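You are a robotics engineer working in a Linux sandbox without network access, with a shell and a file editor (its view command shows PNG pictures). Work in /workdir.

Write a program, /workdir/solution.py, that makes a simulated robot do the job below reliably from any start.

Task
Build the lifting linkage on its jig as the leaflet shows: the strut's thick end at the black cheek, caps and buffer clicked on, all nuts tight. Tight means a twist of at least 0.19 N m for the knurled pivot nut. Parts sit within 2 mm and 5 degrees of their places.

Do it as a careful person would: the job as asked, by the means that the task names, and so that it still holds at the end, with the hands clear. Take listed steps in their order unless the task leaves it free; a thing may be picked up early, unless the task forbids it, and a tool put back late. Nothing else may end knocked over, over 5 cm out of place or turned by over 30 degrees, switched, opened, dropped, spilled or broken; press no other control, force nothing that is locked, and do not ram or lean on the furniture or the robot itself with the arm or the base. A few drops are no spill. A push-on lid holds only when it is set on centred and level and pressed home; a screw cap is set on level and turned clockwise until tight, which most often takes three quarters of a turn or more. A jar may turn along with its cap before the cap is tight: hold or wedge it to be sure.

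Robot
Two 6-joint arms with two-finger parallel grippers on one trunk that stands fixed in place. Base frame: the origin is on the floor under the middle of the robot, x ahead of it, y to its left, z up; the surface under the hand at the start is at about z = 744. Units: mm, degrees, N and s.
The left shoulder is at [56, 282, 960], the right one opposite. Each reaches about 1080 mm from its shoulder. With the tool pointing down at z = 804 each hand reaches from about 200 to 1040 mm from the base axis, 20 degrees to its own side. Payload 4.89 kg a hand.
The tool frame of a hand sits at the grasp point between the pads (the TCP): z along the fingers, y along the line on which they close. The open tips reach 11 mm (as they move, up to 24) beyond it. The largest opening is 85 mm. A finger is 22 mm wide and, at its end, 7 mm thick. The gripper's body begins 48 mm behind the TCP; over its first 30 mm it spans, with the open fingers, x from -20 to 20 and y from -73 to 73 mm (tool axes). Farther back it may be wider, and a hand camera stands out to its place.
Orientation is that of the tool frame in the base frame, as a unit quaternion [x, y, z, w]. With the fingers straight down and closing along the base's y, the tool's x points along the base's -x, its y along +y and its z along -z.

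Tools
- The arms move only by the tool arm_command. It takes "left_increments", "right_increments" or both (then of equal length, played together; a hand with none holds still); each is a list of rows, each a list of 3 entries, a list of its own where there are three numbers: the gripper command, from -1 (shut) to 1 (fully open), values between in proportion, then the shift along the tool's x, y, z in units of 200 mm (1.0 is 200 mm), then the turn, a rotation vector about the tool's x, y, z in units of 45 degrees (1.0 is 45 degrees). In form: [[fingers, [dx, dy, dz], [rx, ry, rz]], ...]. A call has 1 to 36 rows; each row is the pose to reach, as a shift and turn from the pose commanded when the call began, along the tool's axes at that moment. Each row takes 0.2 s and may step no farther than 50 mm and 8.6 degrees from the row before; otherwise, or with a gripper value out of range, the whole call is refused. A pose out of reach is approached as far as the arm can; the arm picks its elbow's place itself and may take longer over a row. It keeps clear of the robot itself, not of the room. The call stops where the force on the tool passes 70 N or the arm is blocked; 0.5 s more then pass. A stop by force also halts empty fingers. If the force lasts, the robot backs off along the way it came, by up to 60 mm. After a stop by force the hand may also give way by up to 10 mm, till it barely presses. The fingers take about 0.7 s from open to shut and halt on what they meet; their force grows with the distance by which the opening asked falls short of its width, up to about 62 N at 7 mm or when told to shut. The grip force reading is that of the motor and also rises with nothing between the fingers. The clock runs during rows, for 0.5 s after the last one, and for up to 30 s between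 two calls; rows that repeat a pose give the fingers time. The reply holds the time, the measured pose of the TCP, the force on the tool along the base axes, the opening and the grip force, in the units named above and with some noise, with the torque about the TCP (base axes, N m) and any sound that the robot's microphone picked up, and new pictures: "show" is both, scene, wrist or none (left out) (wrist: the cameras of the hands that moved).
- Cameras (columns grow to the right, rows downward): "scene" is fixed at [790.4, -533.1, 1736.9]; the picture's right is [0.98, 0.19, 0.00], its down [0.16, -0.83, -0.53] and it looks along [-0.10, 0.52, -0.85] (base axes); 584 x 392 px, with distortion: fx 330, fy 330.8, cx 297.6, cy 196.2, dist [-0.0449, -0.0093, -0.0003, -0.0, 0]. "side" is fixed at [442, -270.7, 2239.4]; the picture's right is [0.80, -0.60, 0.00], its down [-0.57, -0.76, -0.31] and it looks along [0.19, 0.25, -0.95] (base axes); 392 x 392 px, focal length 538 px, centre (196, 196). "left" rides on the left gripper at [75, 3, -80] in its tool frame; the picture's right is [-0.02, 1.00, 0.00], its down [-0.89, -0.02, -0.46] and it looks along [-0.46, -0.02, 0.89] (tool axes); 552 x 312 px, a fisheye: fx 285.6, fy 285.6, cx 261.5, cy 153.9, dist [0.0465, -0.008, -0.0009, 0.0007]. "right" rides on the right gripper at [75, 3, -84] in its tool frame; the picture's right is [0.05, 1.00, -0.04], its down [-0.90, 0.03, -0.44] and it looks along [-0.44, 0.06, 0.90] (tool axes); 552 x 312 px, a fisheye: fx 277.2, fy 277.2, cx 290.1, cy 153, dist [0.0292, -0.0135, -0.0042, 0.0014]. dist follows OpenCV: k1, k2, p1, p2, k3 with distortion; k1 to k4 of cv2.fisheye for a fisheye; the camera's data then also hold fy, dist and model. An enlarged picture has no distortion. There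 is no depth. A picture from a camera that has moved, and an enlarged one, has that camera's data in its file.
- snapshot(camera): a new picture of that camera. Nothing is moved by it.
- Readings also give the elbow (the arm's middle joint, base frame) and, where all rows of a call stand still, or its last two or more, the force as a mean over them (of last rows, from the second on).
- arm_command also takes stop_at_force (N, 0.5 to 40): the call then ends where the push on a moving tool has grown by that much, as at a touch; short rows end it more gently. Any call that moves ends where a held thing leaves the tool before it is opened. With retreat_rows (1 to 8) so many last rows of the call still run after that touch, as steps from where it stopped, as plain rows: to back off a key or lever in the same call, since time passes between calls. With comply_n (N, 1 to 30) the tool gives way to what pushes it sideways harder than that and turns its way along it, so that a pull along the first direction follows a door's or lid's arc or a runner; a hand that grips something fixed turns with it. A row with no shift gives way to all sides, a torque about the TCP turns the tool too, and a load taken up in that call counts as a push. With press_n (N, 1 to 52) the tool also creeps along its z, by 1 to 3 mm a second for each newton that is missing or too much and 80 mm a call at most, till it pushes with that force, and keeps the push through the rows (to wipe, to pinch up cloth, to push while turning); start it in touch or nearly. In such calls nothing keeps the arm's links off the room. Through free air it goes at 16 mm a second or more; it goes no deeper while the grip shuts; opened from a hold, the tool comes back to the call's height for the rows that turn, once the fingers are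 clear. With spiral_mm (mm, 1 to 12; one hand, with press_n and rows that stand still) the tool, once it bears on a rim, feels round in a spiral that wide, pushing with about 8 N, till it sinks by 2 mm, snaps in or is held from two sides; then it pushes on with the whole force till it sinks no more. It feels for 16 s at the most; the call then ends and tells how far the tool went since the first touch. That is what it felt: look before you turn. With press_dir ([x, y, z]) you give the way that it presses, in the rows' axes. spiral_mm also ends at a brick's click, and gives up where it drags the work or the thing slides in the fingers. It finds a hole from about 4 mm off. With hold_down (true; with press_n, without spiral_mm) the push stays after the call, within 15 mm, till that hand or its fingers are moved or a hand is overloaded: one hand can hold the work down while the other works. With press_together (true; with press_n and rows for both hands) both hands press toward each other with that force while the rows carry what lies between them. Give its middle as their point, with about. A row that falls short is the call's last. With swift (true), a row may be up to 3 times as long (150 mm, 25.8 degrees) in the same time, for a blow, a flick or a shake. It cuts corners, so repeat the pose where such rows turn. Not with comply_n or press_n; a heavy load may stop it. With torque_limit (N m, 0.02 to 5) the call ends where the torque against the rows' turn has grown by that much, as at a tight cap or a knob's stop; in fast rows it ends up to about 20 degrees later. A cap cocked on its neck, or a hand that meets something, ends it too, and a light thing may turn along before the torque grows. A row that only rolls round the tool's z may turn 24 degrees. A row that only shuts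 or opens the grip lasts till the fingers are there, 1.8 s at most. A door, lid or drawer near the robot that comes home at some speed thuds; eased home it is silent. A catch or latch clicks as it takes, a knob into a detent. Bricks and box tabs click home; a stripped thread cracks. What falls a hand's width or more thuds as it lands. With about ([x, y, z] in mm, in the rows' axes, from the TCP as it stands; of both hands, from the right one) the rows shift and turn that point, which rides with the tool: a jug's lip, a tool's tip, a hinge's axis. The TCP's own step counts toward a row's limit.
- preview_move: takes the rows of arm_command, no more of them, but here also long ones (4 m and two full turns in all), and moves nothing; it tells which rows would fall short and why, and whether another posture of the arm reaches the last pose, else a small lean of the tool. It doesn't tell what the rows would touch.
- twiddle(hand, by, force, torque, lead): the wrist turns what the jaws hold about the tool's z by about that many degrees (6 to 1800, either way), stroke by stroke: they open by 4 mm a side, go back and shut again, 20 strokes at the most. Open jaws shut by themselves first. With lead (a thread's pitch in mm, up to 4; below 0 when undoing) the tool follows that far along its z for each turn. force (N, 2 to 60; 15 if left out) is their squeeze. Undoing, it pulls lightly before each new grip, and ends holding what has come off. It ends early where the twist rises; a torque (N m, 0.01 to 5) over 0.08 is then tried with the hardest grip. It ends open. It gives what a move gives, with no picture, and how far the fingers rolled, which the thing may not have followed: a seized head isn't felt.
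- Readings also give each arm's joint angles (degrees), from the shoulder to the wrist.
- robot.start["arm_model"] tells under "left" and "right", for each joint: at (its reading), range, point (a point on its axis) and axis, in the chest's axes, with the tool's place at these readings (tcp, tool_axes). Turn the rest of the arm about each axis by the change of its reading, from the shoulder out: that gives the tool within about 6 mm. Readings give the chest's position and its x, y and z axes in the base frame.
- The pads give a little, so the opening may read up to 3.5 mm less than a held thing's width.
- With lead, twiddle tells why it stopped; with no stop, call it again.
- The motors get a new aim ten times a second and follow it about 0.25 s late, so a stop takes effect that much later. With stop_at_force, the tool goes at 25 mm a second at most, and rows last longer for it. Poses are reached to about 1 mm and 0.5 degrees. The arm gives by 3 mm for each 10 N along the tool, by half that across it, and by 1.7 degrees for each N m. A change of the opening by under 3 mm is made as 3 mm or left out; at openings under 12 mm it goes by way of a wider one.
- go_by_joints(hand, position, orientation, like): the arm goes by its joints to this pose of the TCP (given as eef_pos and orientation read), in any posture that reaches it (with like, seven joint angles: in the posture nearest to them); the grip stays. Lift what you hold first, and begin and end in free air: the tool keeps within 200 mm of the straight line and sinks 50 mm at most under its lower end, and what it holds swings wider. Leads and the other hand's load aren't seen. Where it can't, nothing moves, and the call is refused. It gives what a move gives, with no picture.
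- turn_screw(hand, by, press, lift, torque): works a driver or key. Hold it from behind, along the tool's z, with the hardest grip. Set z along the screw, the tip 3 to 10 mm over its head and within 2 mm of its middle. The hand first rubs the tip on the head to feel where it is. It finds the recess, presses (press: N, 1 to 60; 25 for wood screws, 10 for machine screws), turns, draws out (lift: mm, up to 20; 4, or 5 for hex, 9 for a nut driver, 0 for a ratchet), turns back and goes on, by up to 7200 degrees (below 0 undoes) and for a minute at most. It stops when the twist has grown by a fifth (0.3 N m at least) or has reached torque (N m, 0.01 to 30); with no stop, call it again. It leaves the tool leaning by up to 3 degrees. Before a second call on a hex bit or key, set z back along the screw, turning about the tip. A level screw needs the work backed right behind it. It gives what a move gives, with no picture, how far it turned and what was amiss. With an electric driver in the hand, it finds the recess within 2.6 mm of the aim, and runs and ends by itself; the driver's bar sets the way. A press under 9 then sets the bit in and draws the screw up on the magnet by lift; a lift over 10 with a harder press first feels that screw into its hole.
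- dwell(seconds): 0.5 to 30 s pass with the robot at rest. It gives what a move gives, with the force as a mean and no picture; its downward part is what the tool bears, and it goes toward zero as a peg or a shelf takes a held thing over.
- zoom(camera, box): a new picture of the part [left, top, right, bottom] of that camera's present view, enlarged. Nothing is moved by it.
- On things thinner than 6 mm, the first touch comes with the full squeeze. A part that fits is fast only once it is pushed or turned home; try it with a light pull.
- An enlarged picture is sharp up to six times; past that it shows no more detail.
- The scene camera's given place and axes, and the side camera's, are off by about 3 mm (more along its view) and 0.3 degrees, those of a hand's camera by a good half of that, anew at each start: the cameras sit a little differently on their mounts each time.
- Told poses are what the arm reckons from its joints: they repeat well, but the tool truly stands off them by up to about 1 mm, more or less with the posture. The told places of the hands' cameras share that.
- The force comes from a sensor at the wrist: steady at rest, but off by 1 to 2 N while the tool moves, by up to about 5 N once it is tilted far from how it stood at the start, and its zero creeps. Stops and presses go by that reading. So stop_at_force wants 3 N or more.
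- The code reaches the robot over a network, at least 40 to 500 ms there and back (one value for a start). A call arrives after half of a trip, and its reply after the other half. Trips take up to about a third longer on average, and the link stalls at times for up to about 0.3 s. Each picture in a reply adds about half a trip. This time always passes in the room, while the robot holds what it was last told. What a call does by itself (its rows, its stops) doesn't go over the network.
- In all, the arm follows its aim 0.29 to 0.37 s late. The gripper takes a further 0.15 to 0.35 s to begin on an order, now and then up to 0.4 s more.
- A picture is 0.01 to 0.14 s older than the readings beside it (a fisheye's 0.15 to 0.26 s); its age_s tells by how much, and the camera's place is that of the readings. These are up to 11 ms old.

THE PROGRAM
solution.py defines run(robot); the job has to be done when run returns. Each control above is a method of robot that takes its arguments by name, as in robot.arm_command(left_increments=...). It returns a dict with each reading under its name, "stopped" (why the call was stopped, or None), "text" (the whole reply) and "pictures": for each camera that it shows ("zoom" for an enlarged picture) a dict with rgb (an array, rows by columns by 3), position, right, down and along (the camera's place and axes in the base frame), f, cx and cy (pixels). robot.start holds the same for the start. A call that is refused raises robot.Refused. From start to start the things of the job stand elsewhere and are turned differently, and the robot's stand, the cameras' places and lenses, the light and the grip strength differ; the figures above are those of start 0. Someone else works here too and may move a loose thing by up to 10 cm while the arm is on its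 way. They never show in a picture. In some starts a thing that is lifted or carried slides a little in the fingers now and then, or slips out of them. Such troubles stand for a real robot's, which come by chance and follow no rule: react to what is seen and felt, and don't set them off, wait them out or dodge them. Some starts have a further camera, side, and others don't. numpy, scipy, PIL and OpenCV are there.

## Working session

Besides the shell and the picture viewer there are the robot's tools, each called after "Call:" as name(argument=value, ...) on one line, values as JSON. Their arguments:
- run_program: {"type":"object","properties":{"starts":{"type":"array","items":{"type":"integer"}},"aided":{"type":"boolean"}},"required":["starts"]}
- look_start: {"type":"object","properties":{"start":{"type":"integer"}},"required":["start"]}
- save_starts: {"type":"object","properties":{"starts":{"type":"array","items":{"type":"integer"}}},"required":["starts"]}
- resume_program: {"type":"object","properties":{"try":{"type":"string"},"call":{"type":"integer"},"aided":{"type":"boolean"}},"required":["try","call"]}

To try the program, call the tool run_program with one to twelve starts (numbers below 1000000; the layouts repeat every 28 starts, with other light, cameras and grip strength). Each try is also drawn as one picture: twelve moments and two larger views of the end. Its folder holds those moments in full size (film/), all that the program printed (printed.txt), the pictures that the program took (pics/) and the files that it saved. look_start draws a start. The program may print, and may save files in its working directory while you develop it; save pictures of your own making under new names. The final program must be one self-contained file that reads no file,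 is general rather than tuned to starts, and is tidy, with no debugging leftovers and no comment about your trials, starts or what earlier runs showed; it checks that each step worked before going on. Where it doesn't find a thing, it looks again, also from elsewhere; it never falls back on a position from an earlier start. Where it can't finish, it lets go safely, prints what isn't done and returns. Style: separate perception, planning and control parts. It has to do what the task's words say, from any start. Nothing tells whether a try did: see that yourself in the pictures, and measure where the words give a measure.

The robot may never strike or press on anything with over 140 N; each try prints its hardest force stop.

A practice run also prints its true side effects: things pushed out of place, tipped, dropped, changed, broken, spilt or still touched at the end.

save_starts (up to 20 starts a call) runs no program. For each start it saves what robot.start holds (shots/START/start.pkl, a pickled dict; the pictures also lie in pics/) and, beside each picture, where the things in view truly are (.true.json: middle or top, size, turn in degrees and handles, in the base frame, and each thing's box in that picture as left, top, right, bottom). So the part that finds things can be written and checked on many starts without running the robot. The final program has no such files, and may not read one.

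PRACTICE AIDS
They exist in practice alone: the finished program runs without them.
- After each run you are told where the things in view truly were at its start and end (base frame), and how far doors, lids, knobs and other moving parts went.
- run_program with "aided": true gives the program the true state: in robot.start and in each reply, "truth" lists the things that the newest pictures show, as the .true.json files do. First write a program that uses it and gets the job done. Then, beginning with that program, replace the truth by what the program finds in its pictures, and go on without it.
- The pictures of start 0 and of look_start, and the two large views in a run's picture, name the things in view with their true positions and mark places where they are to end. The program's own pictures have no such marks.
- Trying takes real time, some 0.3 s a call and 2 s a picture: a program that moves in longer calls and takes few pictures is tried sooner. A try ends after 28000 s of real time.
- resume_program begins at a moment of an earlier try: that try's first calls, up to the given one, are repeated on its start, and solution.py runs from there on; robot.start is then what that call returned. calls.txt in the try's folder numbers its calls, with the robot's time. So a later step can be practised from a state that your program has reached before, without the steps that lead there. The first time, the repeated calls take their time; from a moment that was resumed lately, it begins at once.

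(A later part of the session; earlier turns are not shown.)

```bash
cd /workdir && cat dev/src/10_geometry.py dev/src/20_models.py
```

```text
"""Builds the lifting linkage on its jig, in the order that the leaflet shows.

Perception fits edge models of the parts to pictures from the hands' cameras.
Planning picks a hand, a grasp and, where needed, a place to set a part down in between.
Control moves the hands and does the guarded contacts. The job ties these together.
Units are mm, degrees and N; a pose is a 4 x 4 matrix.
"""
from dataclasses import dataclass, field
from functools import cached_property
from itertools import product

import cv2
import numpy as np
from numpy.linalg import inv, norm
from scipy import ndimage
from scipy.optimize import least_squares
from scipy.spatial.transform import Rotation

# ======================================================================================
# Geometry
# ======================================================================================

UP = np.array([0.0, 0.0, 1.0])


def shift(x=0.0, y=0.0, z=0.0):
    pose = np.eye(4)
    pose[:3, 3] = x, y, z
    return pose


def turn(x=0.0, y=0.0, z=0.0):
    """The pose of a rotation vector."""
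    pose = np.eye(4)
    pose[:3, :3] = cv2.Rodrigues(np.radians([x, y, z], dtype=float))[0]
    return pose


def place_of(pose):
    return pose[:3, 3]


def turn_of(pose):
    return Rotation.from_matrix(pose[:3, :3]).as_rotvec(degrees=True)


def heading(pose):
    return np.degrees(np.arctan2(pose[1, 0], pose[0, 0]))


def angle_between(a, b):
    return np.degrees(np.arctan2(norm(np.cross(a, b)), a @ b))


def swing(a, b):
    """The shortest rotation vector that takes direction a to direction b."""
    axis = np.cross(a, b)
    return axis / max(norm(axis), 1e-12) * angle_between(a, b)


def moved(pose, by=(0, 0, 0), turned=(0, 0, 0)):
    """The pose turned about its own origin and shifted, both along the outer frame's axes."""
    result = turn(*turned) @ pose
    result[:3, 3] = place_of(pose) + by
    return result


def raised(pose, height):
    return shift(z=height) @ pose


def carry(pose, points):
    return np.asarray(points, float) @ pose[:3, :3].T + place_of(pose)


def lattice(*axes):
    return np.stack(np.meshgrid(*axes, indexing="ij"), -1).reshape(-1, len(axes)).astype(float)


class Solids:
    """A union of prisms with rounded corners, each given as (pose, half sizes, corner radius)."""

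    def __init__(self, prisms=()):
        self.prisms = list(prisms)

    def __add__(self, other):
        return Solids(self.prisms + other.prisms)

    def at(self, pose):
        return Solids((pose @ own, half, corner) for own, half, corner in self.prisms)

    def near(self, point, reach):
        return Solids(p for p in self.prisms if norm(place_of(p[0]) - point) < reach + norm(p[1]))

    @cached_property
    def _arrays(self):
        return [np.array(column, np.float32) for column in zip(*self.prisms)]

    def distance(self, points):
        """The signed distance of each point from the union."""
        if not self.prisms:
            return np.full(len(points), 1e3)
        poses, half, corner = self._arrays
        local = (np.float32(points) - poses[:, None, :3, 3]) @ poses[:, :3, :3]
        x, y, z = np.moveaxis(np.abs(local) - half[:, None], -1, 0)
        corner = corner[:, None]
        return self._outside(self._outside(x + corner, y + corner) - corner, z).min(0)

    @staticmethod
    def _outside(a, b):
        return np.sqrt(np.maximum(a, 0) ** 2 + np.maximum(b, 0) ** 2) + np.maximum(a, b).clip(None, 0)

    def hide(self, points, eye):
        """Which points cannot be seen from the eye."""
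        length = norm(eye - points, axis=1)
        rays = (eye - points) / length[:, None]
        gone = np.full(len(points), 0.8)
        hidden = np.zeros(len(points), bool)
        while (todo := np.flatnonzero(~hidden & (gone < length))).size:
            gap = self.distance(points[todo] + rays[todo] * gone[todo, None])
            hidden[todo] = gap < -0.25
            gone[todo] += np.maximum(gap, 0.8 + 0.03 * gone[todo].clip(None, 80))
        return hidden


def box(xs, ys, zs, corner=0.0):
    low, high = np.sort(np.array([xs, ys, zs], float)).T
    return Solids([(shift(*(low + high) / 2), (high - low) / 2, corner)])


def post(radius, zs, at=(0, 0)):
    return box(*[(middle - radius, middle + radius) for middle in at], zs, radius)


def union(solids):
    return sum(solids, Solids())


# An edge sample is a row: point (3), tangent (3) and, where the edge is a cylinder's outline,
# the signed radius by which it stands off that point on the cylinder's axis.

def ring(radius, z, at=(0, 0)):
    angles = np.linspace(0, 2 * np.pi, int(20 + 2 * radius), endpoint=False)
    cos, sin, zero = np.cos(angles), np.sin(angles), 0 * angles
    return np.c_[at[0] + radius * cos, at[1] + radius * sin, z + zero, -sin, cos, zero, zero]


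def line(start, end, spacing=2.5, radius=0.0):
    span = np.subtract(end, start, dtype=float)
    count = max(3, int(norm(span) / spacing))
    points = start + np.outer((np.arange(count) + 0.5) / count, span)
    return np.c_[points, np.tile(np.r_[span / norm(span), radius], (count, 1))]


def outline(radius, start, end, spacing=1.5):
    return np.vstack([line(start, end, spacing, sign * radius) for sign in (-1, 1)])


def frame(half_x, half_y, z, at=(0, 0), corner=1.0):
    x, y = half_x - corner, half_y - corner
    sides = [line((-x, s * half_y, z), (x, s * half_y, z)) for s in (-1, 1)]
    sides += [line((s * half_x, -y, z), (s * half_x, y, z)) for s in (-1, 1)]
    return edges_at(shift(*at), np.vstack(sides))


def edges_at(pose, edges):
    return np.c_[carry(pose, edges[:, :3]), edges[:, 3:6] @ pose[:3, :3].T, edges[:, 6]]
# ======================================================================================
# Models of the hand, the jig and the parts
# ======================================================================================

FULL_OPENING = 85.4
POINTING_DOWN = turn(y=180)


def tip_reach(opening):
    """How far the fingertips stand beyond the TCP; the fingers swing on links."""
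    return np.sqrt(57.5 ** 2 - (37 - (FULL_OPENING - opening) / 2) ** 2) - 33


def finger_solids(opening):
    """Both fingers and the palm, in the tool frame."""
    y, tip = opening / 2, tip_reach(opening)
    link = shift(0, 13.2, -77.5) @ turn(x=-np.degrees(np.arcsin((y - 5.7) / 57.5)))
    finger = (box((-11, 11), (y, y + 8), (tip - 38, tip))
              + box((-8, 8), (y + 8, y + 15), (tip - 32, tip - 10))
              + box((-14, 14), (y + 2, y + 22), (tip - 46, tip - 32))
              + box((-14, 14), (y + 14, y + 32), (-85, tip - 44))
              + box((-20, 20), (-6, 6), (0, 63.5)).at(link))
    return finger + finger.at(turn(z=180)) + box((-38, 38), (-42, 42), (-150, -66), 30)


def finger_points(opening):
    """Points on the hand's outside, its camera included, in the tool frame."""
    y, tip = opening / 2, tip_reach(opening)
    levels = ((0, 11, 8), (5, 11, 8), (10, 11, 13), (17, 11, 15), (25, 11, 17), (33, 14, 21),
              (40, 20, 25), (46, 20, 32), (60, 20, 34))
    finger = np.vstack([lattice(np.linspace(-x, x, 6), np.linspace(y, y + out, 3), [tip - back])
                        for back, x, out in levels])
    body = lattice(np.linspace(-55, 100, 14), [-20, 0, 20], [-66])
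    return np.vstack([finger, finger * (1, -1, 1), body])


POCKET_X, PIN_Y, EYE_X = 140.0, 42.0, 122.4
JIG_HEIGHT = 10.0
JIG_HALF = (204.0, 84.0)
PINS = ((0, -PIN_Y), (0, PIN_Y))
COLUMN_STUD, HEAD_STUD, BUFFER_PEG = (18, -10), (-18, 10), (-14, 0)

# The jig's frame lies in the middle of its top face, with x from COLUMN to HEAD.
JIG_MARKS = np.vstack([frame(24, 50, 0, (s * POCKET_X, 0)) for s in (-1, 1)]
                      + [frame(30, 8, 0, (s * 62, -72)) for s in (-1, 1)]
                      + [ring(5.35, 0.2, at) for at in product((-194, 194), (-74, 74))])
JIG_GUIDES = union((box((-35.3, 35.3), (62.3, 69.3), (0, 6.7))
                    + box((28.3, 35.3), (45, 62.3), (0, 6.7))
                    + box((-35.3, -28.3), (45, 62.3), (0, 6.7))).at(shift(x) @ turn(z=angle))
                   for x in (-POCKET_X, POCKET_X) for angle in (0, 180))
JIG_SOLIDS = JIG_GUIDES + box(*[(-half, half) for half in JIG_HALF], (-JIG_HEIGHT, 0), 6)


@dataclass(frozen=True, eq=False)
class Kind:
    """A kind of part. Its frame has z upward when the part is built in."""
    name: str
    count: int
    solids: Solids
    edges: np.ndarray
    face: float                     # height of the flat outline by which it is searched for
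    colours: tuple                  # pairs of a colour's name and points that show it
    symmetries: tuple = (np.eye(4),)
    rests: tuple = (0.0,)           # heights of its frame over the bench, as it may be found

    @cached_property
    def radius(self):
        return norm(self.edges[:, :2], axis=1).max()

    @property
    def is_round(self):
        return self.symmetries is ANY_TURN


ANY_TURN = tuple(turn(z=angle) for angle in range(0, 360, 15))
HALF_TURN = (np.eye(4), turn(z=180))
PLATE = box((-28, 28), (-62, 62), (0, 7.6), 5)
PLATE_RIM = frame(28, 62, 7.4, corner=6)


def pinned_cheek(name, colour, stud, pegs):
    solids = PLATE + post(7, (8, 15), stud) + post(4, (15, 28.3), stud)
    edges = [PLATE_RIM, ring(7, 14.6, stud), ring(4, 28.3, stud), ring(2.7, 29.6, stud)]
    for at in PINS:
        solids += post(6, (8, 39.7), at) + post(5, (39.7, 55.7), at)
        edges += [ring(6, 39.7, at), ring(4.6, 55.7, at), ring(3.6, 56.5, at),
                  outline(6, (*at, 20), (*at, 38), 3)]
    for at in pegs:
        solids += post(4, (8, 15.6), at)
        edges += [ring(4, 15.6, at), ring(2.7, 17, at)]
    return Kind(name, 1, solids, np.vstack(edges), 7.4,
                ((colour, lattice((-20, 20), (-54, -30, 30, 54), [8])),))


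def outer_cheek(name, colour):
    edges = np.vstack([frame(28, 62, 8, corner=6)] + [ring(6.3, 8, at) for at in PINS])
    return Kind(name, 1, PLATE, edges, 8.0, ((colour, lattice((-18, 18), (-52, -20, 20, 52), [8])),),
                HALF_TURN, rests=(12.0, 0.0))


def linkage_bar():
    eyes = ((-POCKET_X, 0), (POCKET_X, 0))
    solids = box((-128, 128), (-13, 13), (0, 21.5)) + union(post(16.4, (0, 21), at) for at in eyes)
    edges = [ring(*rim, at) for at in eyes for rim in ((9.9, 21), (10.9, 22), (16.4, 21.5))]
    edges += [line((-124, y, 21.5), (124, y, 21.5), 5) for y in (-12.9, 12.9)]
    return Kind("linkage bar", 2, solids, np.vstack(edges), 21.5,
                (("metal", lattice(range(-120, 121, 30), [0], [22])),), HALF_TURN)


def gas_strut():
    """Its frame lies on its axis between the eyes, with x from the thick end to the rod's."""
    eyes = ((-EYE_X, 0), (EYE_X, 0))
    solids = ((post(9.3, (-108.4, 19.5)) + post(3.9, (-114, 114))).at(turn(y=90))
              + union(post(9, (-3.3, 3.3), at) for at in eyes))
    edges = [ring(radius, side * z, at) for at in eyes for side in (-1, 1)
             for radius, z in ((4.4, 3.35), (5, 4), (8.4, 4), (9, 3.35))]
    edges += [outline(9.3, (-105, 0, 0), (17, 0, 0), 2.5), outline(3.9, (24, 0, 0), (104, 0, 0), 3)]
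    edges += [edges_at(turn(y=90), ring(9.4, x)) for x in (-60, -31.5)]
    colours = (("black", lattice((-100, -85, -70, -20, -5, 10), [0], [0])),
               ("white", lattice((-50, -46, -42), [0], [0])))
    return Kind("gas strut", 1, solids, np.vstack(edges), 0.0, colours,
                (np.eye(4), turn(x=180)), rests=(20.0, 12.0))


def plug(name, count, colour, radius, height, chamfer):
    """A closed plastic cylinder that is pushed on to a stud."""
    shoulder, top = height - chamfer, radius - chamfer
    edges = [ring(radius, shoulder), ring(top, height), ring(radius, 0.3),
             outline(radius, (0, 0, 1), (0, 0, shoulder))]
    return Kind(name, count, post(radius, (0, shoulder)) + post(top, (shoulder, height)),
                np.vstack(edges), shoulder, ((colour, ring(top / 2, height)[::4, :3]),), ANY_TURN)


COLUMN_CHEEK = pinned_cheek("pinned column cheek", "black", COLUMN_STUD, [BUFFER_PEG])
HEAD_CHEEK = pinned_cheek("pinned head cheek", "white", HEAD_STUD, [])
OUTER_COLUMN_CHEEK = outer_cheek("outer column cheek", "black")
OUTER_HEAD_CHEEK = outer_cheek("outer head cheek", "white")
BAR = linkage_bar()
STRUT = gas_strut()
CAP = plug("eye cap", 2, "red", 7.9, 9.6, 1.1)
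BUFFER = plug("buffer", 1, "yellow", 9.5, 19.6, 2.0)
BUSH = Kind("flanged bush", 4, post(14, (0, 2.7)) + post(9.5, (2.7, 23.7)),
            np.vstack([ring(13.9, 2.7), ring(9.5, 23.7), ring(8.3, 25.6), ring(6.9, 25.6),
                       outline(9.5, (0, 0, 8), (0, 0, 23))]),
            24.6, (("yellow", ring(8.2, 25)[::4, :3]), ("hole", ring(2, 25)[::5, :3])), ANY_TURN)
NUT = Kind("knurled pivot nut", 4, post(13.9, (0, 12)), np.vstack([ring(5.3, 12), ring(13.8, 12)]),
           12.0, (("metal", ring(9.5, 12)[::4, :3]), ("hole", ring(1.5, 12)[::5, :3])), ANY_TURN)
KINDS = (BAR, OUTER_COLUMN_CHEEK, OUTER_HEAD_CHEEK, COLUMN_CHEEK, HEAD_CHEEK, STRUT,
         CAP, BUFFER, BUSH, NUT)
```

```bash
cd /workdir && cat dev/src/30_perception.py dev/src/35_survey.py dev/src/40_reach.py dev/src/50_control.py dev/dbg.py dev/drv_survey.py dev/build.py
```

```text
# ======================================================================================
# Perception
# ======================================================================================

def sample(image, pixels):
    """Interpolated values at pixel places of shape (..., 2); zero outside the image."""
    flat = np.float32(pixels).reshape(-1, 2)
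    padded = np.resize(flat, (len(flat) // 512 + 1, 512, 2))
    values = cv2.remap(image, padded, None, cv2.INTER_LINEAR)
    return values.reshape(-1, *image.shape[2:])[:len(flat)].reshape(pixels.shape[:-1] + image.shape[2:])


def gradients(image):
    smooth = cv2.GaussianBlur(np.float32(image), (0, 0), 0.9)
    return cv2.Sobel(smooth, -1, 1, 0) / 8, cv2.Sobel(smooth, -1, 0, 1) / 8


def doubled(normals):
    """Unit vectors at twice the angle, so that opposite directions count alike."""
    x, y = normals[..., 0], normals[..., 1]
    return np.stack([x * x - y * y, 2 * x * y], -1)


def thin_edges(gx, gy, faint):
    """The ridges of a colour gradient as doubled directions, of a length from 0 (faint) to 1."""
    tensor = np.dstack([(gx * gx - gy * gy).mean(2), (2 * gx * gy).mean(2)])
    size, angle = cv2.cartToPolar(tensor[..., 0], tensor[..., 1])
    across = np.dstack([np.cos(angle / 2), np.sin(angle / 2)])
    here = np.float32(np.dstack(np.indices(size.shape)[::-1]))
    beside = [cv2.remap(size, here + s * across, None, cv2.INTER_LINEAR) for s in (-1, 1)]
    return np.float32(tensor * ((size >= np.maximum(*beside)) / (size + faint ** 2))[..., None])


def widened(edges, width):
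    wide = cv2.GaussianBlur(edges, (0, 0), width) * np.float32(np.sqrt(2 * np.pi) * width)
    return wide / np.maximum(norm(wide, axis=2, keepdims=True), 1)


class View:
    """An enlarged picture from a hand's camera, with what is known of that hand."""

    def __init__(self, picture, camera, opening):
        self.camera = camera
        self.rgb = picture["rgb"]
        self.focal = picture["f"]
        self.middle = np.array([picture["cx"], picture["cy"]]) - 0.5
        self.tool = camera.told_pose(picture) @ inv(camera.told_mount)
        self.fingers = finger_solids(opening).at(self.tool)

    @property
    def pose(self):
        return self.tool @ self.camera.mount

    @cached_property
    def gradients(self):
        return gradients(self.rgb)

    @cached_property
    def faint(self):
        """The gradient below which an edge is lost in the grain."""
        return max(2.0, 4 * float(np.median(np.sqrt((self.gradients[0][::4, ::4] ** 2).mean(2)))))

    @cached_property
    def edges(self):
        return thin_edges(*self.gradients, self.faint)

    @cached_property
    def uncovered(self):
        """1 where the picture shows the room and 0 where it shows the hand itself."""
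        mask = np.ones(self.rgb.shape[:2], np.uint8)
        for pose, half, _ in self.fingers.prisms:
            corners = carry(pose, lattice(*[np.linspace(-h - 2, h + 2, 5) for h in half]))
            corners = corners[carry(inv(self.pose), corners)[:, 2] > 5]
            cv2.fillConvexPoly(mask, cv2.convexHull(np.int32(self.project(corners))), 0)
        return np.float32(cv2.erode(mask, np.ones((7, 7)), borderValue=0))

    def project(self, points, pose=None):
        pose = self.pose if pose is None else pose
        local = (points - place_of(pose)) @ pose[:3, :3]
        return local[..., :2] / np.maximum(local[..., 2:], 1) * self.focal + self.middle

    def contains(self, points):
        pixels = self.project(points)
        return ((pixels > 4) & (pixels < np.array(self.rgb.shape[1::-1]) - 5)).all(-1)

    def pixels_per_mm(self, point):
        return self.focal / carry(inv(self.pose), point)[2]

    def edge_points(self, edges):
        """Where these edge samples lie as seen from here; outlines depend on the viewpoint."""
        aside = np.cross(edges[:, 3:6], edges[:, :3] - place_of(self.pose))
        return edges[:, :3] + edges[:, 6:] * aside / norm(aside, axis=1, keepdims=True)

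    def edge_normals(self, points, tangents):
        along = self.project(points + 0.1 * tangents) - self.project(points)
        return along[:, ::-1] * (-1, 1) / (norm(along, axis=1, keepdims=True) + 1e-12)

    def nearest_edges(self, pixels, normals, slack):
        """The way along each normal to the nearest clear edge, and a weight from 0 to 1 for it."""
        steps = np.arange(-int(2.5 * slack) - 2, int(2.5 * slack) + 3.0)
        path = pixels[:, None] + steps[:, None] * normals[:, None]
        gx, gy = (sample(image, path) for image in self.gradients)
        nx, ny = normals.T[..., None, None]
        strength = np.sqrt(((gx * nx + gy * ny) ** 2 - (gx * ny - gy * nx) ** 2).mean(2).clip(0))
        before, here, after = strength[:, :-2], strength[:, 1:-1], strength[:, 2:]
        peak = (here >= before) & (here > after)
        ways = steps[1:-1] + peak * (before - after) / np.minimum(before - 2 * here + after, -1e-6) / 2
        weights = peak * here ** 2 / (here ** 2 + self.faint ** 2) * np.exp(-(ways / slack) ** 2 / 2)
        best = np.arange(len(ways)), weights.argmax(1)
        return ways[best], weights[best]


class HandCamera:
    """A hand's camera: where it sits on the tool, and how it renders white and the bench."""

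    def __init__(self, picture, tool):
        self.lens = picture
        self.told_mount = inv(tool) @ self.told_pose(picture)
        self.mount = self.told_mount
        self.white = self.bench = None

    @staticmethod
    def told_pose(picture):
        axes = np.column_stack([picture[name] for name in ("right", "down", "along")])
        return shift(*picture["position"]) @ turn(*turn_of(axes))

    def box_around(self, points):
        """The part of the fisheye's picture that holds these points of the tool frame."""
        local = carry(inv(self.mount), points)
        aside = norm(local[:, :2], axis=1, keepdims=True) + 1e-9
        angle = np.arctan2(aside, local[:, 2:])
        bent = angle * (1 + self.lens["dist"][0] * angle ** 2)
        middle = np.array([self.lens["cx"], self.lens["cy"]])
        size = np.array(self.lens["rgb"].shape[1::-1])
        limits = np.maximum(middle - 190, 0), np.minimum(middle + 190, size)
        pixels = np.clip(middle + self.lens["f"] * bent * local[:, :2] / aside, *limits)
        half = np.maximum(np.ptp(pixels, axis=0) / 2, 50)
        centre = np.clip((pixels.min(0) + pixels.max(0)) / 2, half, size - half)
        return [int(value) for value in (*(centre - half), *(centre + half))]


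@dataclass
class Fit:
    pose: np.ndarray
    support: float = 0.0            # share of the edges in view that the pictures bear out
    seen: int = 0                   # number of edge samples in view


class Matcher:
    """Fits an edge model to views. What is hidden is settled at the pose first guessed."""

    def __init__(self, views, edges, guess, screens):
        self.guess = guess
        self.shown = []
        for view in views:
            points = view.edge_points(edges_at(guess, edges))
            clear = view.contains(points)
            clear[clear] = ~(screens + view.fingers).hide(points[clear], place_of(view.pose))
            if clear.sum() >= 12:
                self.shown.append((view, edges[clear], view.pixels_per_mm(points[clear].mean(0))))

    def scan(self, pose, shifts, width):
        """How well the model matches at each shift of the pose, with edges so many mm wide."""
        total = np.zeros(len(shifts))
        for view, edges, scale in self.shown:
            edges = edges_at(pose, edges[::1 + len(edges) // 200])
            points = view.edge_points(edges)
            found = sample(widened(view.edges, max(1.0, width * scale)),
                           view.project(points + shifts[:, None]))
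            total += (found * doubled(view.edge_normals(points, edges[:, 3:6]))).sum(2).clip(0).mean(1)
        return total

    def refine(self, start, freedom, slacks=(1.2, 0.8, 0.5, 0.35, 0.25, 0.25), axes=np.eye(3)):
        """Draws the model on to the nearest edges, which are sought ever more narrowly.

        Freedom gives the spread that is expected along and about the three axes.
        """
        def posed(change):
            return moved(start, axes @ change[:3], axes @ change[3:])

        if not self.shown:
            return Fit(start)
        change, firmness = np.zeros(6), 1 / np.maximum(freedom, 1e-4) ** 2
        for slack in slacks:
            matrix, pull, weights = np.diag(firmness), -firmness * change, []
            poses = [posed(change + step) for step in np.vstack([np.zeros(6), 0.01 * np.eye(6)])]
            for view, edges, scale in self.shown:
                edges = edges_at(poses[0], edges)
                points = view.edge_points(edges)
                normals = view.edge_normals(points, edges[:, 3:6])
                pixels = np.array([view.project(carry(p @ inv(poses[0]), points)) for p in poses])
                slopes = ((pixels[1:] - pixels[0]) * normals).sum(2) / 0.01
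                spread = max(1.0, slack * scale)
                ways, weight = view.nearest_edges(pixels[0], normals, spread)
                matrix += (slopes * weight) @ slopes.T / (2 * spread) ** 2
                pull += (slopes * weight) @ ways / (2 * spread) ** 2
                weights.extend(weight)
            change = change + np.linalg.solve(matrix, pull)
        return Fit(posed(change), float(np.mean(weights)), len(weights))

    def search(self, shifts, freedom, axes=np.eye(3), tries=3):
        """The best fit that grows from the most promising of these shifts of the guess."""
        scores, fits = self.scan(self.guess, shifts, 0.7), []
        for _ in range(tries):
            best = shifts[scores.argmax()]
            fits.append(self.refine(moved(self.guess, best), freedom, axes=axes))
            scores[norm(shifts - best, axis=1) < 1.5] = -1
        return max(fits, key=lambda fit: fit.support)


def level_shifts(reach, heights=(0,)):
    steps = np.arange(-reach, reach + 0.1)
    return lattice(steps, steps, heights)


def calibrate(camera, views, jig):
    """Corrects the camera's place on its hand from views of the jig; returns the jig's pose."""
    sightings = []
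    for view in views:
        matcher = Matcher([view], JIG_MARKS, jig, JIG_GUIDES.at(jig))
        fit = matcher.search(level_shifts(10, (-4, 0, 4)), (5, 5, 5, 0.5, 0.5, 0.5))
        if fit.support > 0.45:
            marks = matcher.shown[0][1][::3, :3]
            sightings.append((view, marks, view.project(carry(fit.pose, marks)), matcher.shown[0][2]))
    if len(sightings) < 3:
        return None

    def unpack(x):
        return (camera.told_mount @ shift(*x[:3]) @ turn(*x[3:6]),
                moved(jig, x[6:9], (0, 0, x[9])))

    def misses(x):
        mount, pose = unpack(x)
        errors = [((view.project(carry(pose, marks), view.tool @ mount) - pixels)
                   / (0.1 * scale * np.sqrt(len(marks)))).ravel()
                  for view, marks, pixels, scale in sightings]
        return np.concatenate(errors + [x[:3] / 3, x[3:6] / 0.3])

    camera.mount, pose = unpack(least_squares(misses, np.zeros(10)).x)
    return pose
class Survey:
    """Views from high up, laid over each other as maps of the bench with 1 mm cells."""

    CORNER = np.array([300.0, -820.0])
    SIZE = (840, 1640)

    def __init__(self, views):
        self.views = views
        self._edge_maps = {}

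    def _flattened(self, view, height):
        """The view as a map of the plane at this height, and where that map is valid."""
        cells = lattice((0, 100), (0, 100)) + place_of(view.pose)[:2] - self.CORNER
        pixels = view.project(np.c_[cells + self.CORNER, np.full(4, height)])
        warp = cv2.getPerspectiveTransform(np.float32(pixels), np.float32(cells))
        return [cv2.warpPerspective(image, warp, self.SIZE) for image in (view.rgb, view.uncovered)]

    def edge_map(self, height):
        """The edges on which the views agree if they lie at this height."""
        height = round(height)
        if height not in self._edge_maps:
            total = np.zeros((*self.SIZE[::-1], 2), np.float32)
            count = np.zeros(self.SIZE[::-1], np.float32)
            for view in self.views:
                image, valid = self._flattened(view, height)
                x, y, width, depth = cv2.boundingRect(np.uint8(valid > 0.5))
                part = np.s_[y:y + depth, x:x + width]
                total[part] += thin_edges(*gradients(image[part]), view.faint) * valid[part][..., None]
                count += valid
            self._edge_maps[height] = total / np.maximum(count, 1)[..., None]
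        return self._edge_maps[height]

    def matches(self, edges, height, headings, cell, number):
        """The best places (x, y, heading) for a flat outline at this height, searched cell by cell."""
        found = widened(self.edge_map(height), max(1.2, 0.8 * cell))[::cell, ::cell]
        rows, columns = found.shape[:2]
        edges = edges[np.linspace(0, len(edges) - 1, min(len(edges), 110)).astype(int)]
        rim = int(norm(edges[:, :2], axis=1).max() / cell) + 2
        layers = [np.pad(found[..., k], rim) for k in range(2)]
        best, best_heading = np.zeros((2, rows, columns), np.float32)
        for angle in headings:
            turned = edges_at(turn(z=angle), edges)
            score = np.zeros_like(best)
            for (x, y), (a, b) in zip(np.int32(np.rint(turned[:, :2] / cell)) + rim,
                                      -doubled(turned[:, 3:5])):
                first, second = (layer[y:y + rows, x:x + columns] for layer in layers)
                score += cv2.addWeighted(first, a, second, b, 0)
            best_heading[score > best] = angle
            best = np.maximum(best, score)
        peaks = np.argwhere((best == ndimage.maximum_filter(best, 7)) & (best > 0.15 * len(edges)))
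        peaks = sorted(map(tuple, peaks), key=lambda peak: -best[peak])[:number]
        return [(*(self.CORNER + cell * np.array(peak[::-1])), best_heading[peak]) for peak in peaks]

    def find_jig(self, heights):
        edges = np.vstack([JIG_MARKS, frame(*JIG_HALF, 0, corner=8)])
        fits = []
        for height in heights:
            for x, y, angle in self.matches(edges, height, np.arange(0, 180, 2.0), 5, 2):
                for way_round in (0, 180):
                    guess = shift(x, y, height) @ turn(z=angle + way_round)
                    fits.append(Matcher(self.views, edges, guess, Solids())
                                .refine(guess, (9, 9, 15, 0, 0, 3), (5, 4, 3, 3, 2, 2, 2)))
        best = max(fits, key=lambda fit: fit.support, default=None)
        return best.pose if best and best.support > 0.3 else None
# ======================================================================================
# Planning
# ======================================================================================

def tool_pose(place, yaw=0.0, pitch=0.0):
    """Fingers down and the camera toward the robot; then turned upright, and about the closing axis."""
    return shift(*place) @ turn(z=yaw) @ POINTING_DOWN @ turn(y=pitch)


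def lean_and_yaw(tool):
    """A tool's orientation as its lean from pointing down (x, y) and its turn about the upright."""
    lean = swing(-UP, tool[:3, 2])
    return np.r_[lean[:2], heading(turn(*-lean) @ tool @ POINTING_DOWN)]


class Reach:
    """What one arm can reach with its elbow up and its wrist unwound."""

    def __init__(self, start, side):
        model = start["arm_model"][side]
        chest = shift(*start["chest position"])
        chest[:3, :3] = np.transpose(start["chest axes"])
        self.base, shoulder, _, elbow, forearm_end, wrist, flange = carry(chest, model["point"])
        across = chest[:3, :3] @ model["axis"][1]
        forward, down = np.cross(across, UP), chest[:3, :3] @ model["axis"][6]
        self.length = sum(norm(np.cross(link, across))
                          for link in (elbow - shoulder, forearm_end - elbow))
        self.offset = (wrist - self.base) @ across
        self.neck = norm(np.cross(flange - wrist, down))
        self.hand = abs((carry(chest, model["tcp"]) - wrist) @ down)

    def spare(self, tool):
        """How much farther the arm could stretch at this pose; below zero if it is not to be had."""
        centre = place_of(tool) - self.hand * tool[:3, 2] - self.base
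        distance = norm(centre[:2])
        if distance < 300:
            return -1.0
        bearing = np.arctan2(centre[1], centre[0]) - np.arcsin(self.offset / distance)
        forward = np.array([np.cos(bearing), np.sin(bearing), 0])
        neck = np.cross(tool[:3, 2], np.cross(UP, forward))
        yaw = lean_and_yaw(tool)[2]
        if abs(yaw) > 135 or abs(yaw - np.degrees(bearing)) > 155 or norm(neck) < 0.5:
            return -1.0
        wrist = centre - self.neck * neck / norm(neck)
        return self.length - np.hypot(wrist @ forward, wrist[2])
# ======================================================================================
# Control
# ======================================================================================

class Trouble(Exception):
    """A step did not go as planned."""


class Hand:
    """One arm with its gripper and its camera."""

    def __init__(self, robot, side):
        self.robot, self.side = robot, side
        self.sign = 1 if side == "left" else -1
        self.reach = Reach(robot.start, side)
        self.reply = robot.snapshot(camera=side) | robot.start
        self.camera = HandCamera(self.reply["pictures"][side], self.pose)
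        self.asked_opening = FULL_OPENING

    def _reading(self, name):
        return self.reply[f"{self.side}_{name}"]

    @property
    def pose(self):
        pose = shift(*self._reading("eef_pos"))
        pose[:3, :3] = Rotation.from_quat(self._reading("orientation")).as_matrix()
        return pose

    @property
    def opening(self):
        return float(self._reading("opening"))

    @property
    def force(self):
        return np.array(self._reading("contact_force"), float)

    def _send(self, poses, **options):
        """Plays these poses as rows; returns why the call stopped, if it did."""
        fingers = float(np.clip(2 * self.asked_opening / FULL_OPENING - 1, -1, 1))
        steps = [inv(self.pose) @ pose for pose in poses]
        rows = [[fingers, (place_of(s) / 200).tolist(), (turn_of(s) / 45).tolist()] for s in steps]
        self.reply = self.robot.arm_command(**{f"{self.side}_increments": rows}, **options)
        return self.reply["stopped"]

    def move(self, *goals, stride=42.0, rest=0, **options):
        """Goes through the goals by straight lines, so many mm a row, and rests for some rows."""
        corners = [np.r_[place_of(pose), lean_and_yaw(pose)] for pose in (self.pose, *goals)]
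        path = []
        for start, end in zip(corners, corners[1:]):
            change = end - start
            count = max(norm(change[:3]) / stride, (norm(change[3:5]) + abs(change[5])) / 8, 1)
            for x, y, z, *lean, yaw in np.linspace(start, end, int(np.ceil(count)) + 1)[1:]:
                path.append(moved(tool_pose((x, y, z), yaw), turned=(*lean, 0)))
        path += path[-1:] * rest
        for rows in np.array_split(path, -(-len(path) // 36)):
            stopped = self._send(rows, **options)
            if stopped:
                return stopped
            if not options and norm(place_of(self.pose) - place_of(rows[-1])) > 6:
                return "fell short"
        return None

    def look(self, points):
        """An enlarged picture of these points of the base frame."""
        area = self.camera.box_around(carry(inv(self.pose), points))
        picture = self.robot.zoom(camera=self.side, box=area)["pictures"]["zoom"]
        return View(picture, self.camera, self.opening)

    def look_ahead(self):
        """A picture of all that lies before the camera."""
        rays = [(-62, 0, 100), (62, 0, 100), (0, -70, 100), (0, 70, 100)]
        return self.look(carry(self.pose @ self.camera.mount, rays))
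import pickle, time, sys, traceback
np.set_printoptions(suppress=True, precision=2, linewidth=200)
cv2.setNumThreads(1)
LOG=open('log.txt','a'); PICS=[]; NCALL=[0]
def log(*a): print(*a,file=LOG,flush=True)
class Spy:
    def __init__(s,r): s._r=r; s.start=r.start; s.Refused=r.Refused
    def __getattr__(s,n):
        f=getattr(s._r,n)
        def g(**k):
            r=f(**k); NCALL[0]+=1
            if n in ('zoom','snapshot'): return r
            h=k.get('hand') or ('left' if 'left_increments' in k else 'right')
            extra=[l for l in r['text'].split('\n') if not l.startswith(('left','right','chest','time'))]
            log('  #%d'%NCALL[0],n[:3],h[0],'rows',len(k.get(h+'_increments',[])),{a:(np.round(b,2).tolist()) for a,b in k.items() if 'incr' not in a and a!='hand'} or '','t',r.get('time'),'p',r.get(h+'_eef_pos'),'F',r.get(h+'_contact_force'),'o',r.get(h+'_opening'),r.get(h+'_gripper_force'),' | '.join(extra)[:330])
            return r
        return g
_vi=View.__init__
def _init(s,picture,camera,opening):
    _vi(s,picture,camera,opening); s.n=NCALL[0]
    PICS.append(dict(n=s.n,picture={k:v for k,v in picture.items() if k!='rgb'},told=camera.told_mount,mount=camera.mount,opening=opening,cam=id(camera)))
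View.__init__=_init
def savepics(): pickle.dump(PICS,open('pics.pkl','wb'))
def run(robot):
    try: go(Spy(robot))
    except Exception: log(traceback.format_exc())
    finally: savepics()
def go(robot):
    H=[Hand(robot,s) for s in ('left','right')]
    park=lambda h: h.move(tool_pose((420,h.sign*560,1090)))
    park(H[1]); views=[]
    for h in H:
        for x,y,t in ((540,550,18),(540,330,18),(540,110,18),(710,110,8),(710,330,8),(710,550,8)):
            T=tool_pose((0,0,0),0,t); T[:3,3]=np.array([x,h.sign*y,1190])-place_of(T@h.camera.mount)
            h.move(T,rest=2); views.append(h.look_ahead())
        park(h)
    t=time.process_time()
    jig=Survey(views).find_jig((742,758))
    log('jig',place_of(jig),heading(jig),time.process_time()-t)
    for h in H:
        P=carry(jig,(-h.sign*POCKET_X,0,0)); V=[]
        for yaw,pitch in ((0,15),(-70,0),(0,-20),(70,0),(0,-5)):
            if len(V)==4: P=carry(jig,(h.sign*60,-30,0))
            for p in range(pitch,-30,-3):
                T=tool_pose((0,0,0),yaw,p); T[:3,3]=P-carry(T@h.camera.mount,(0,0,260))
                if h.reach.spare(T)>15: break
            else: continue
            h.move(T,rest=2); log('err',place_of(h.pose)-place_of(T),turn_of(h.pose@inv(T)),'pitch',p,'spare',h.reach.spare(T))
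            if yaw==70:
                for k in range(3):
                    h.move(T,rest=k); log('  corr',place_of(h.pose)-place_of(T),turn_of(h.pose@inv(T)))
            V.append(h.look(P+carry(turn(z=heading(jig)),lattice((-85,0,85),(-85,0,85),[0]))))
        j=calibrate(h.camera,V,jig); d=inv(h.camera.told_mount)@h.camera.mount
        log('CAL',h.side,place_of(j),round(heading(j),2),place_of(d),turn_of(d),'spare at pins',[round(h.reach.spare(tool_pose(carry(j,(x,y,80))))) for x in (-140,140) for y in (-42,42)])
        h.move(raised(h.pose,60),tool_pose((420,h.sign*560,1090)))
import sys, glob
src='\n\n'.join(open(f).read().strip('\n')+'\n' for f in sorted(glob.glob('/workdir/dev/src/*.py')))
open('/workdir/dev/sol.py','w').write(src)
for d in sys.argv[1:]: src+='\n\n'+open(f'/workdir/dev/{d}.py').read()
open('/workdir/solution.py','w').write(src)
```

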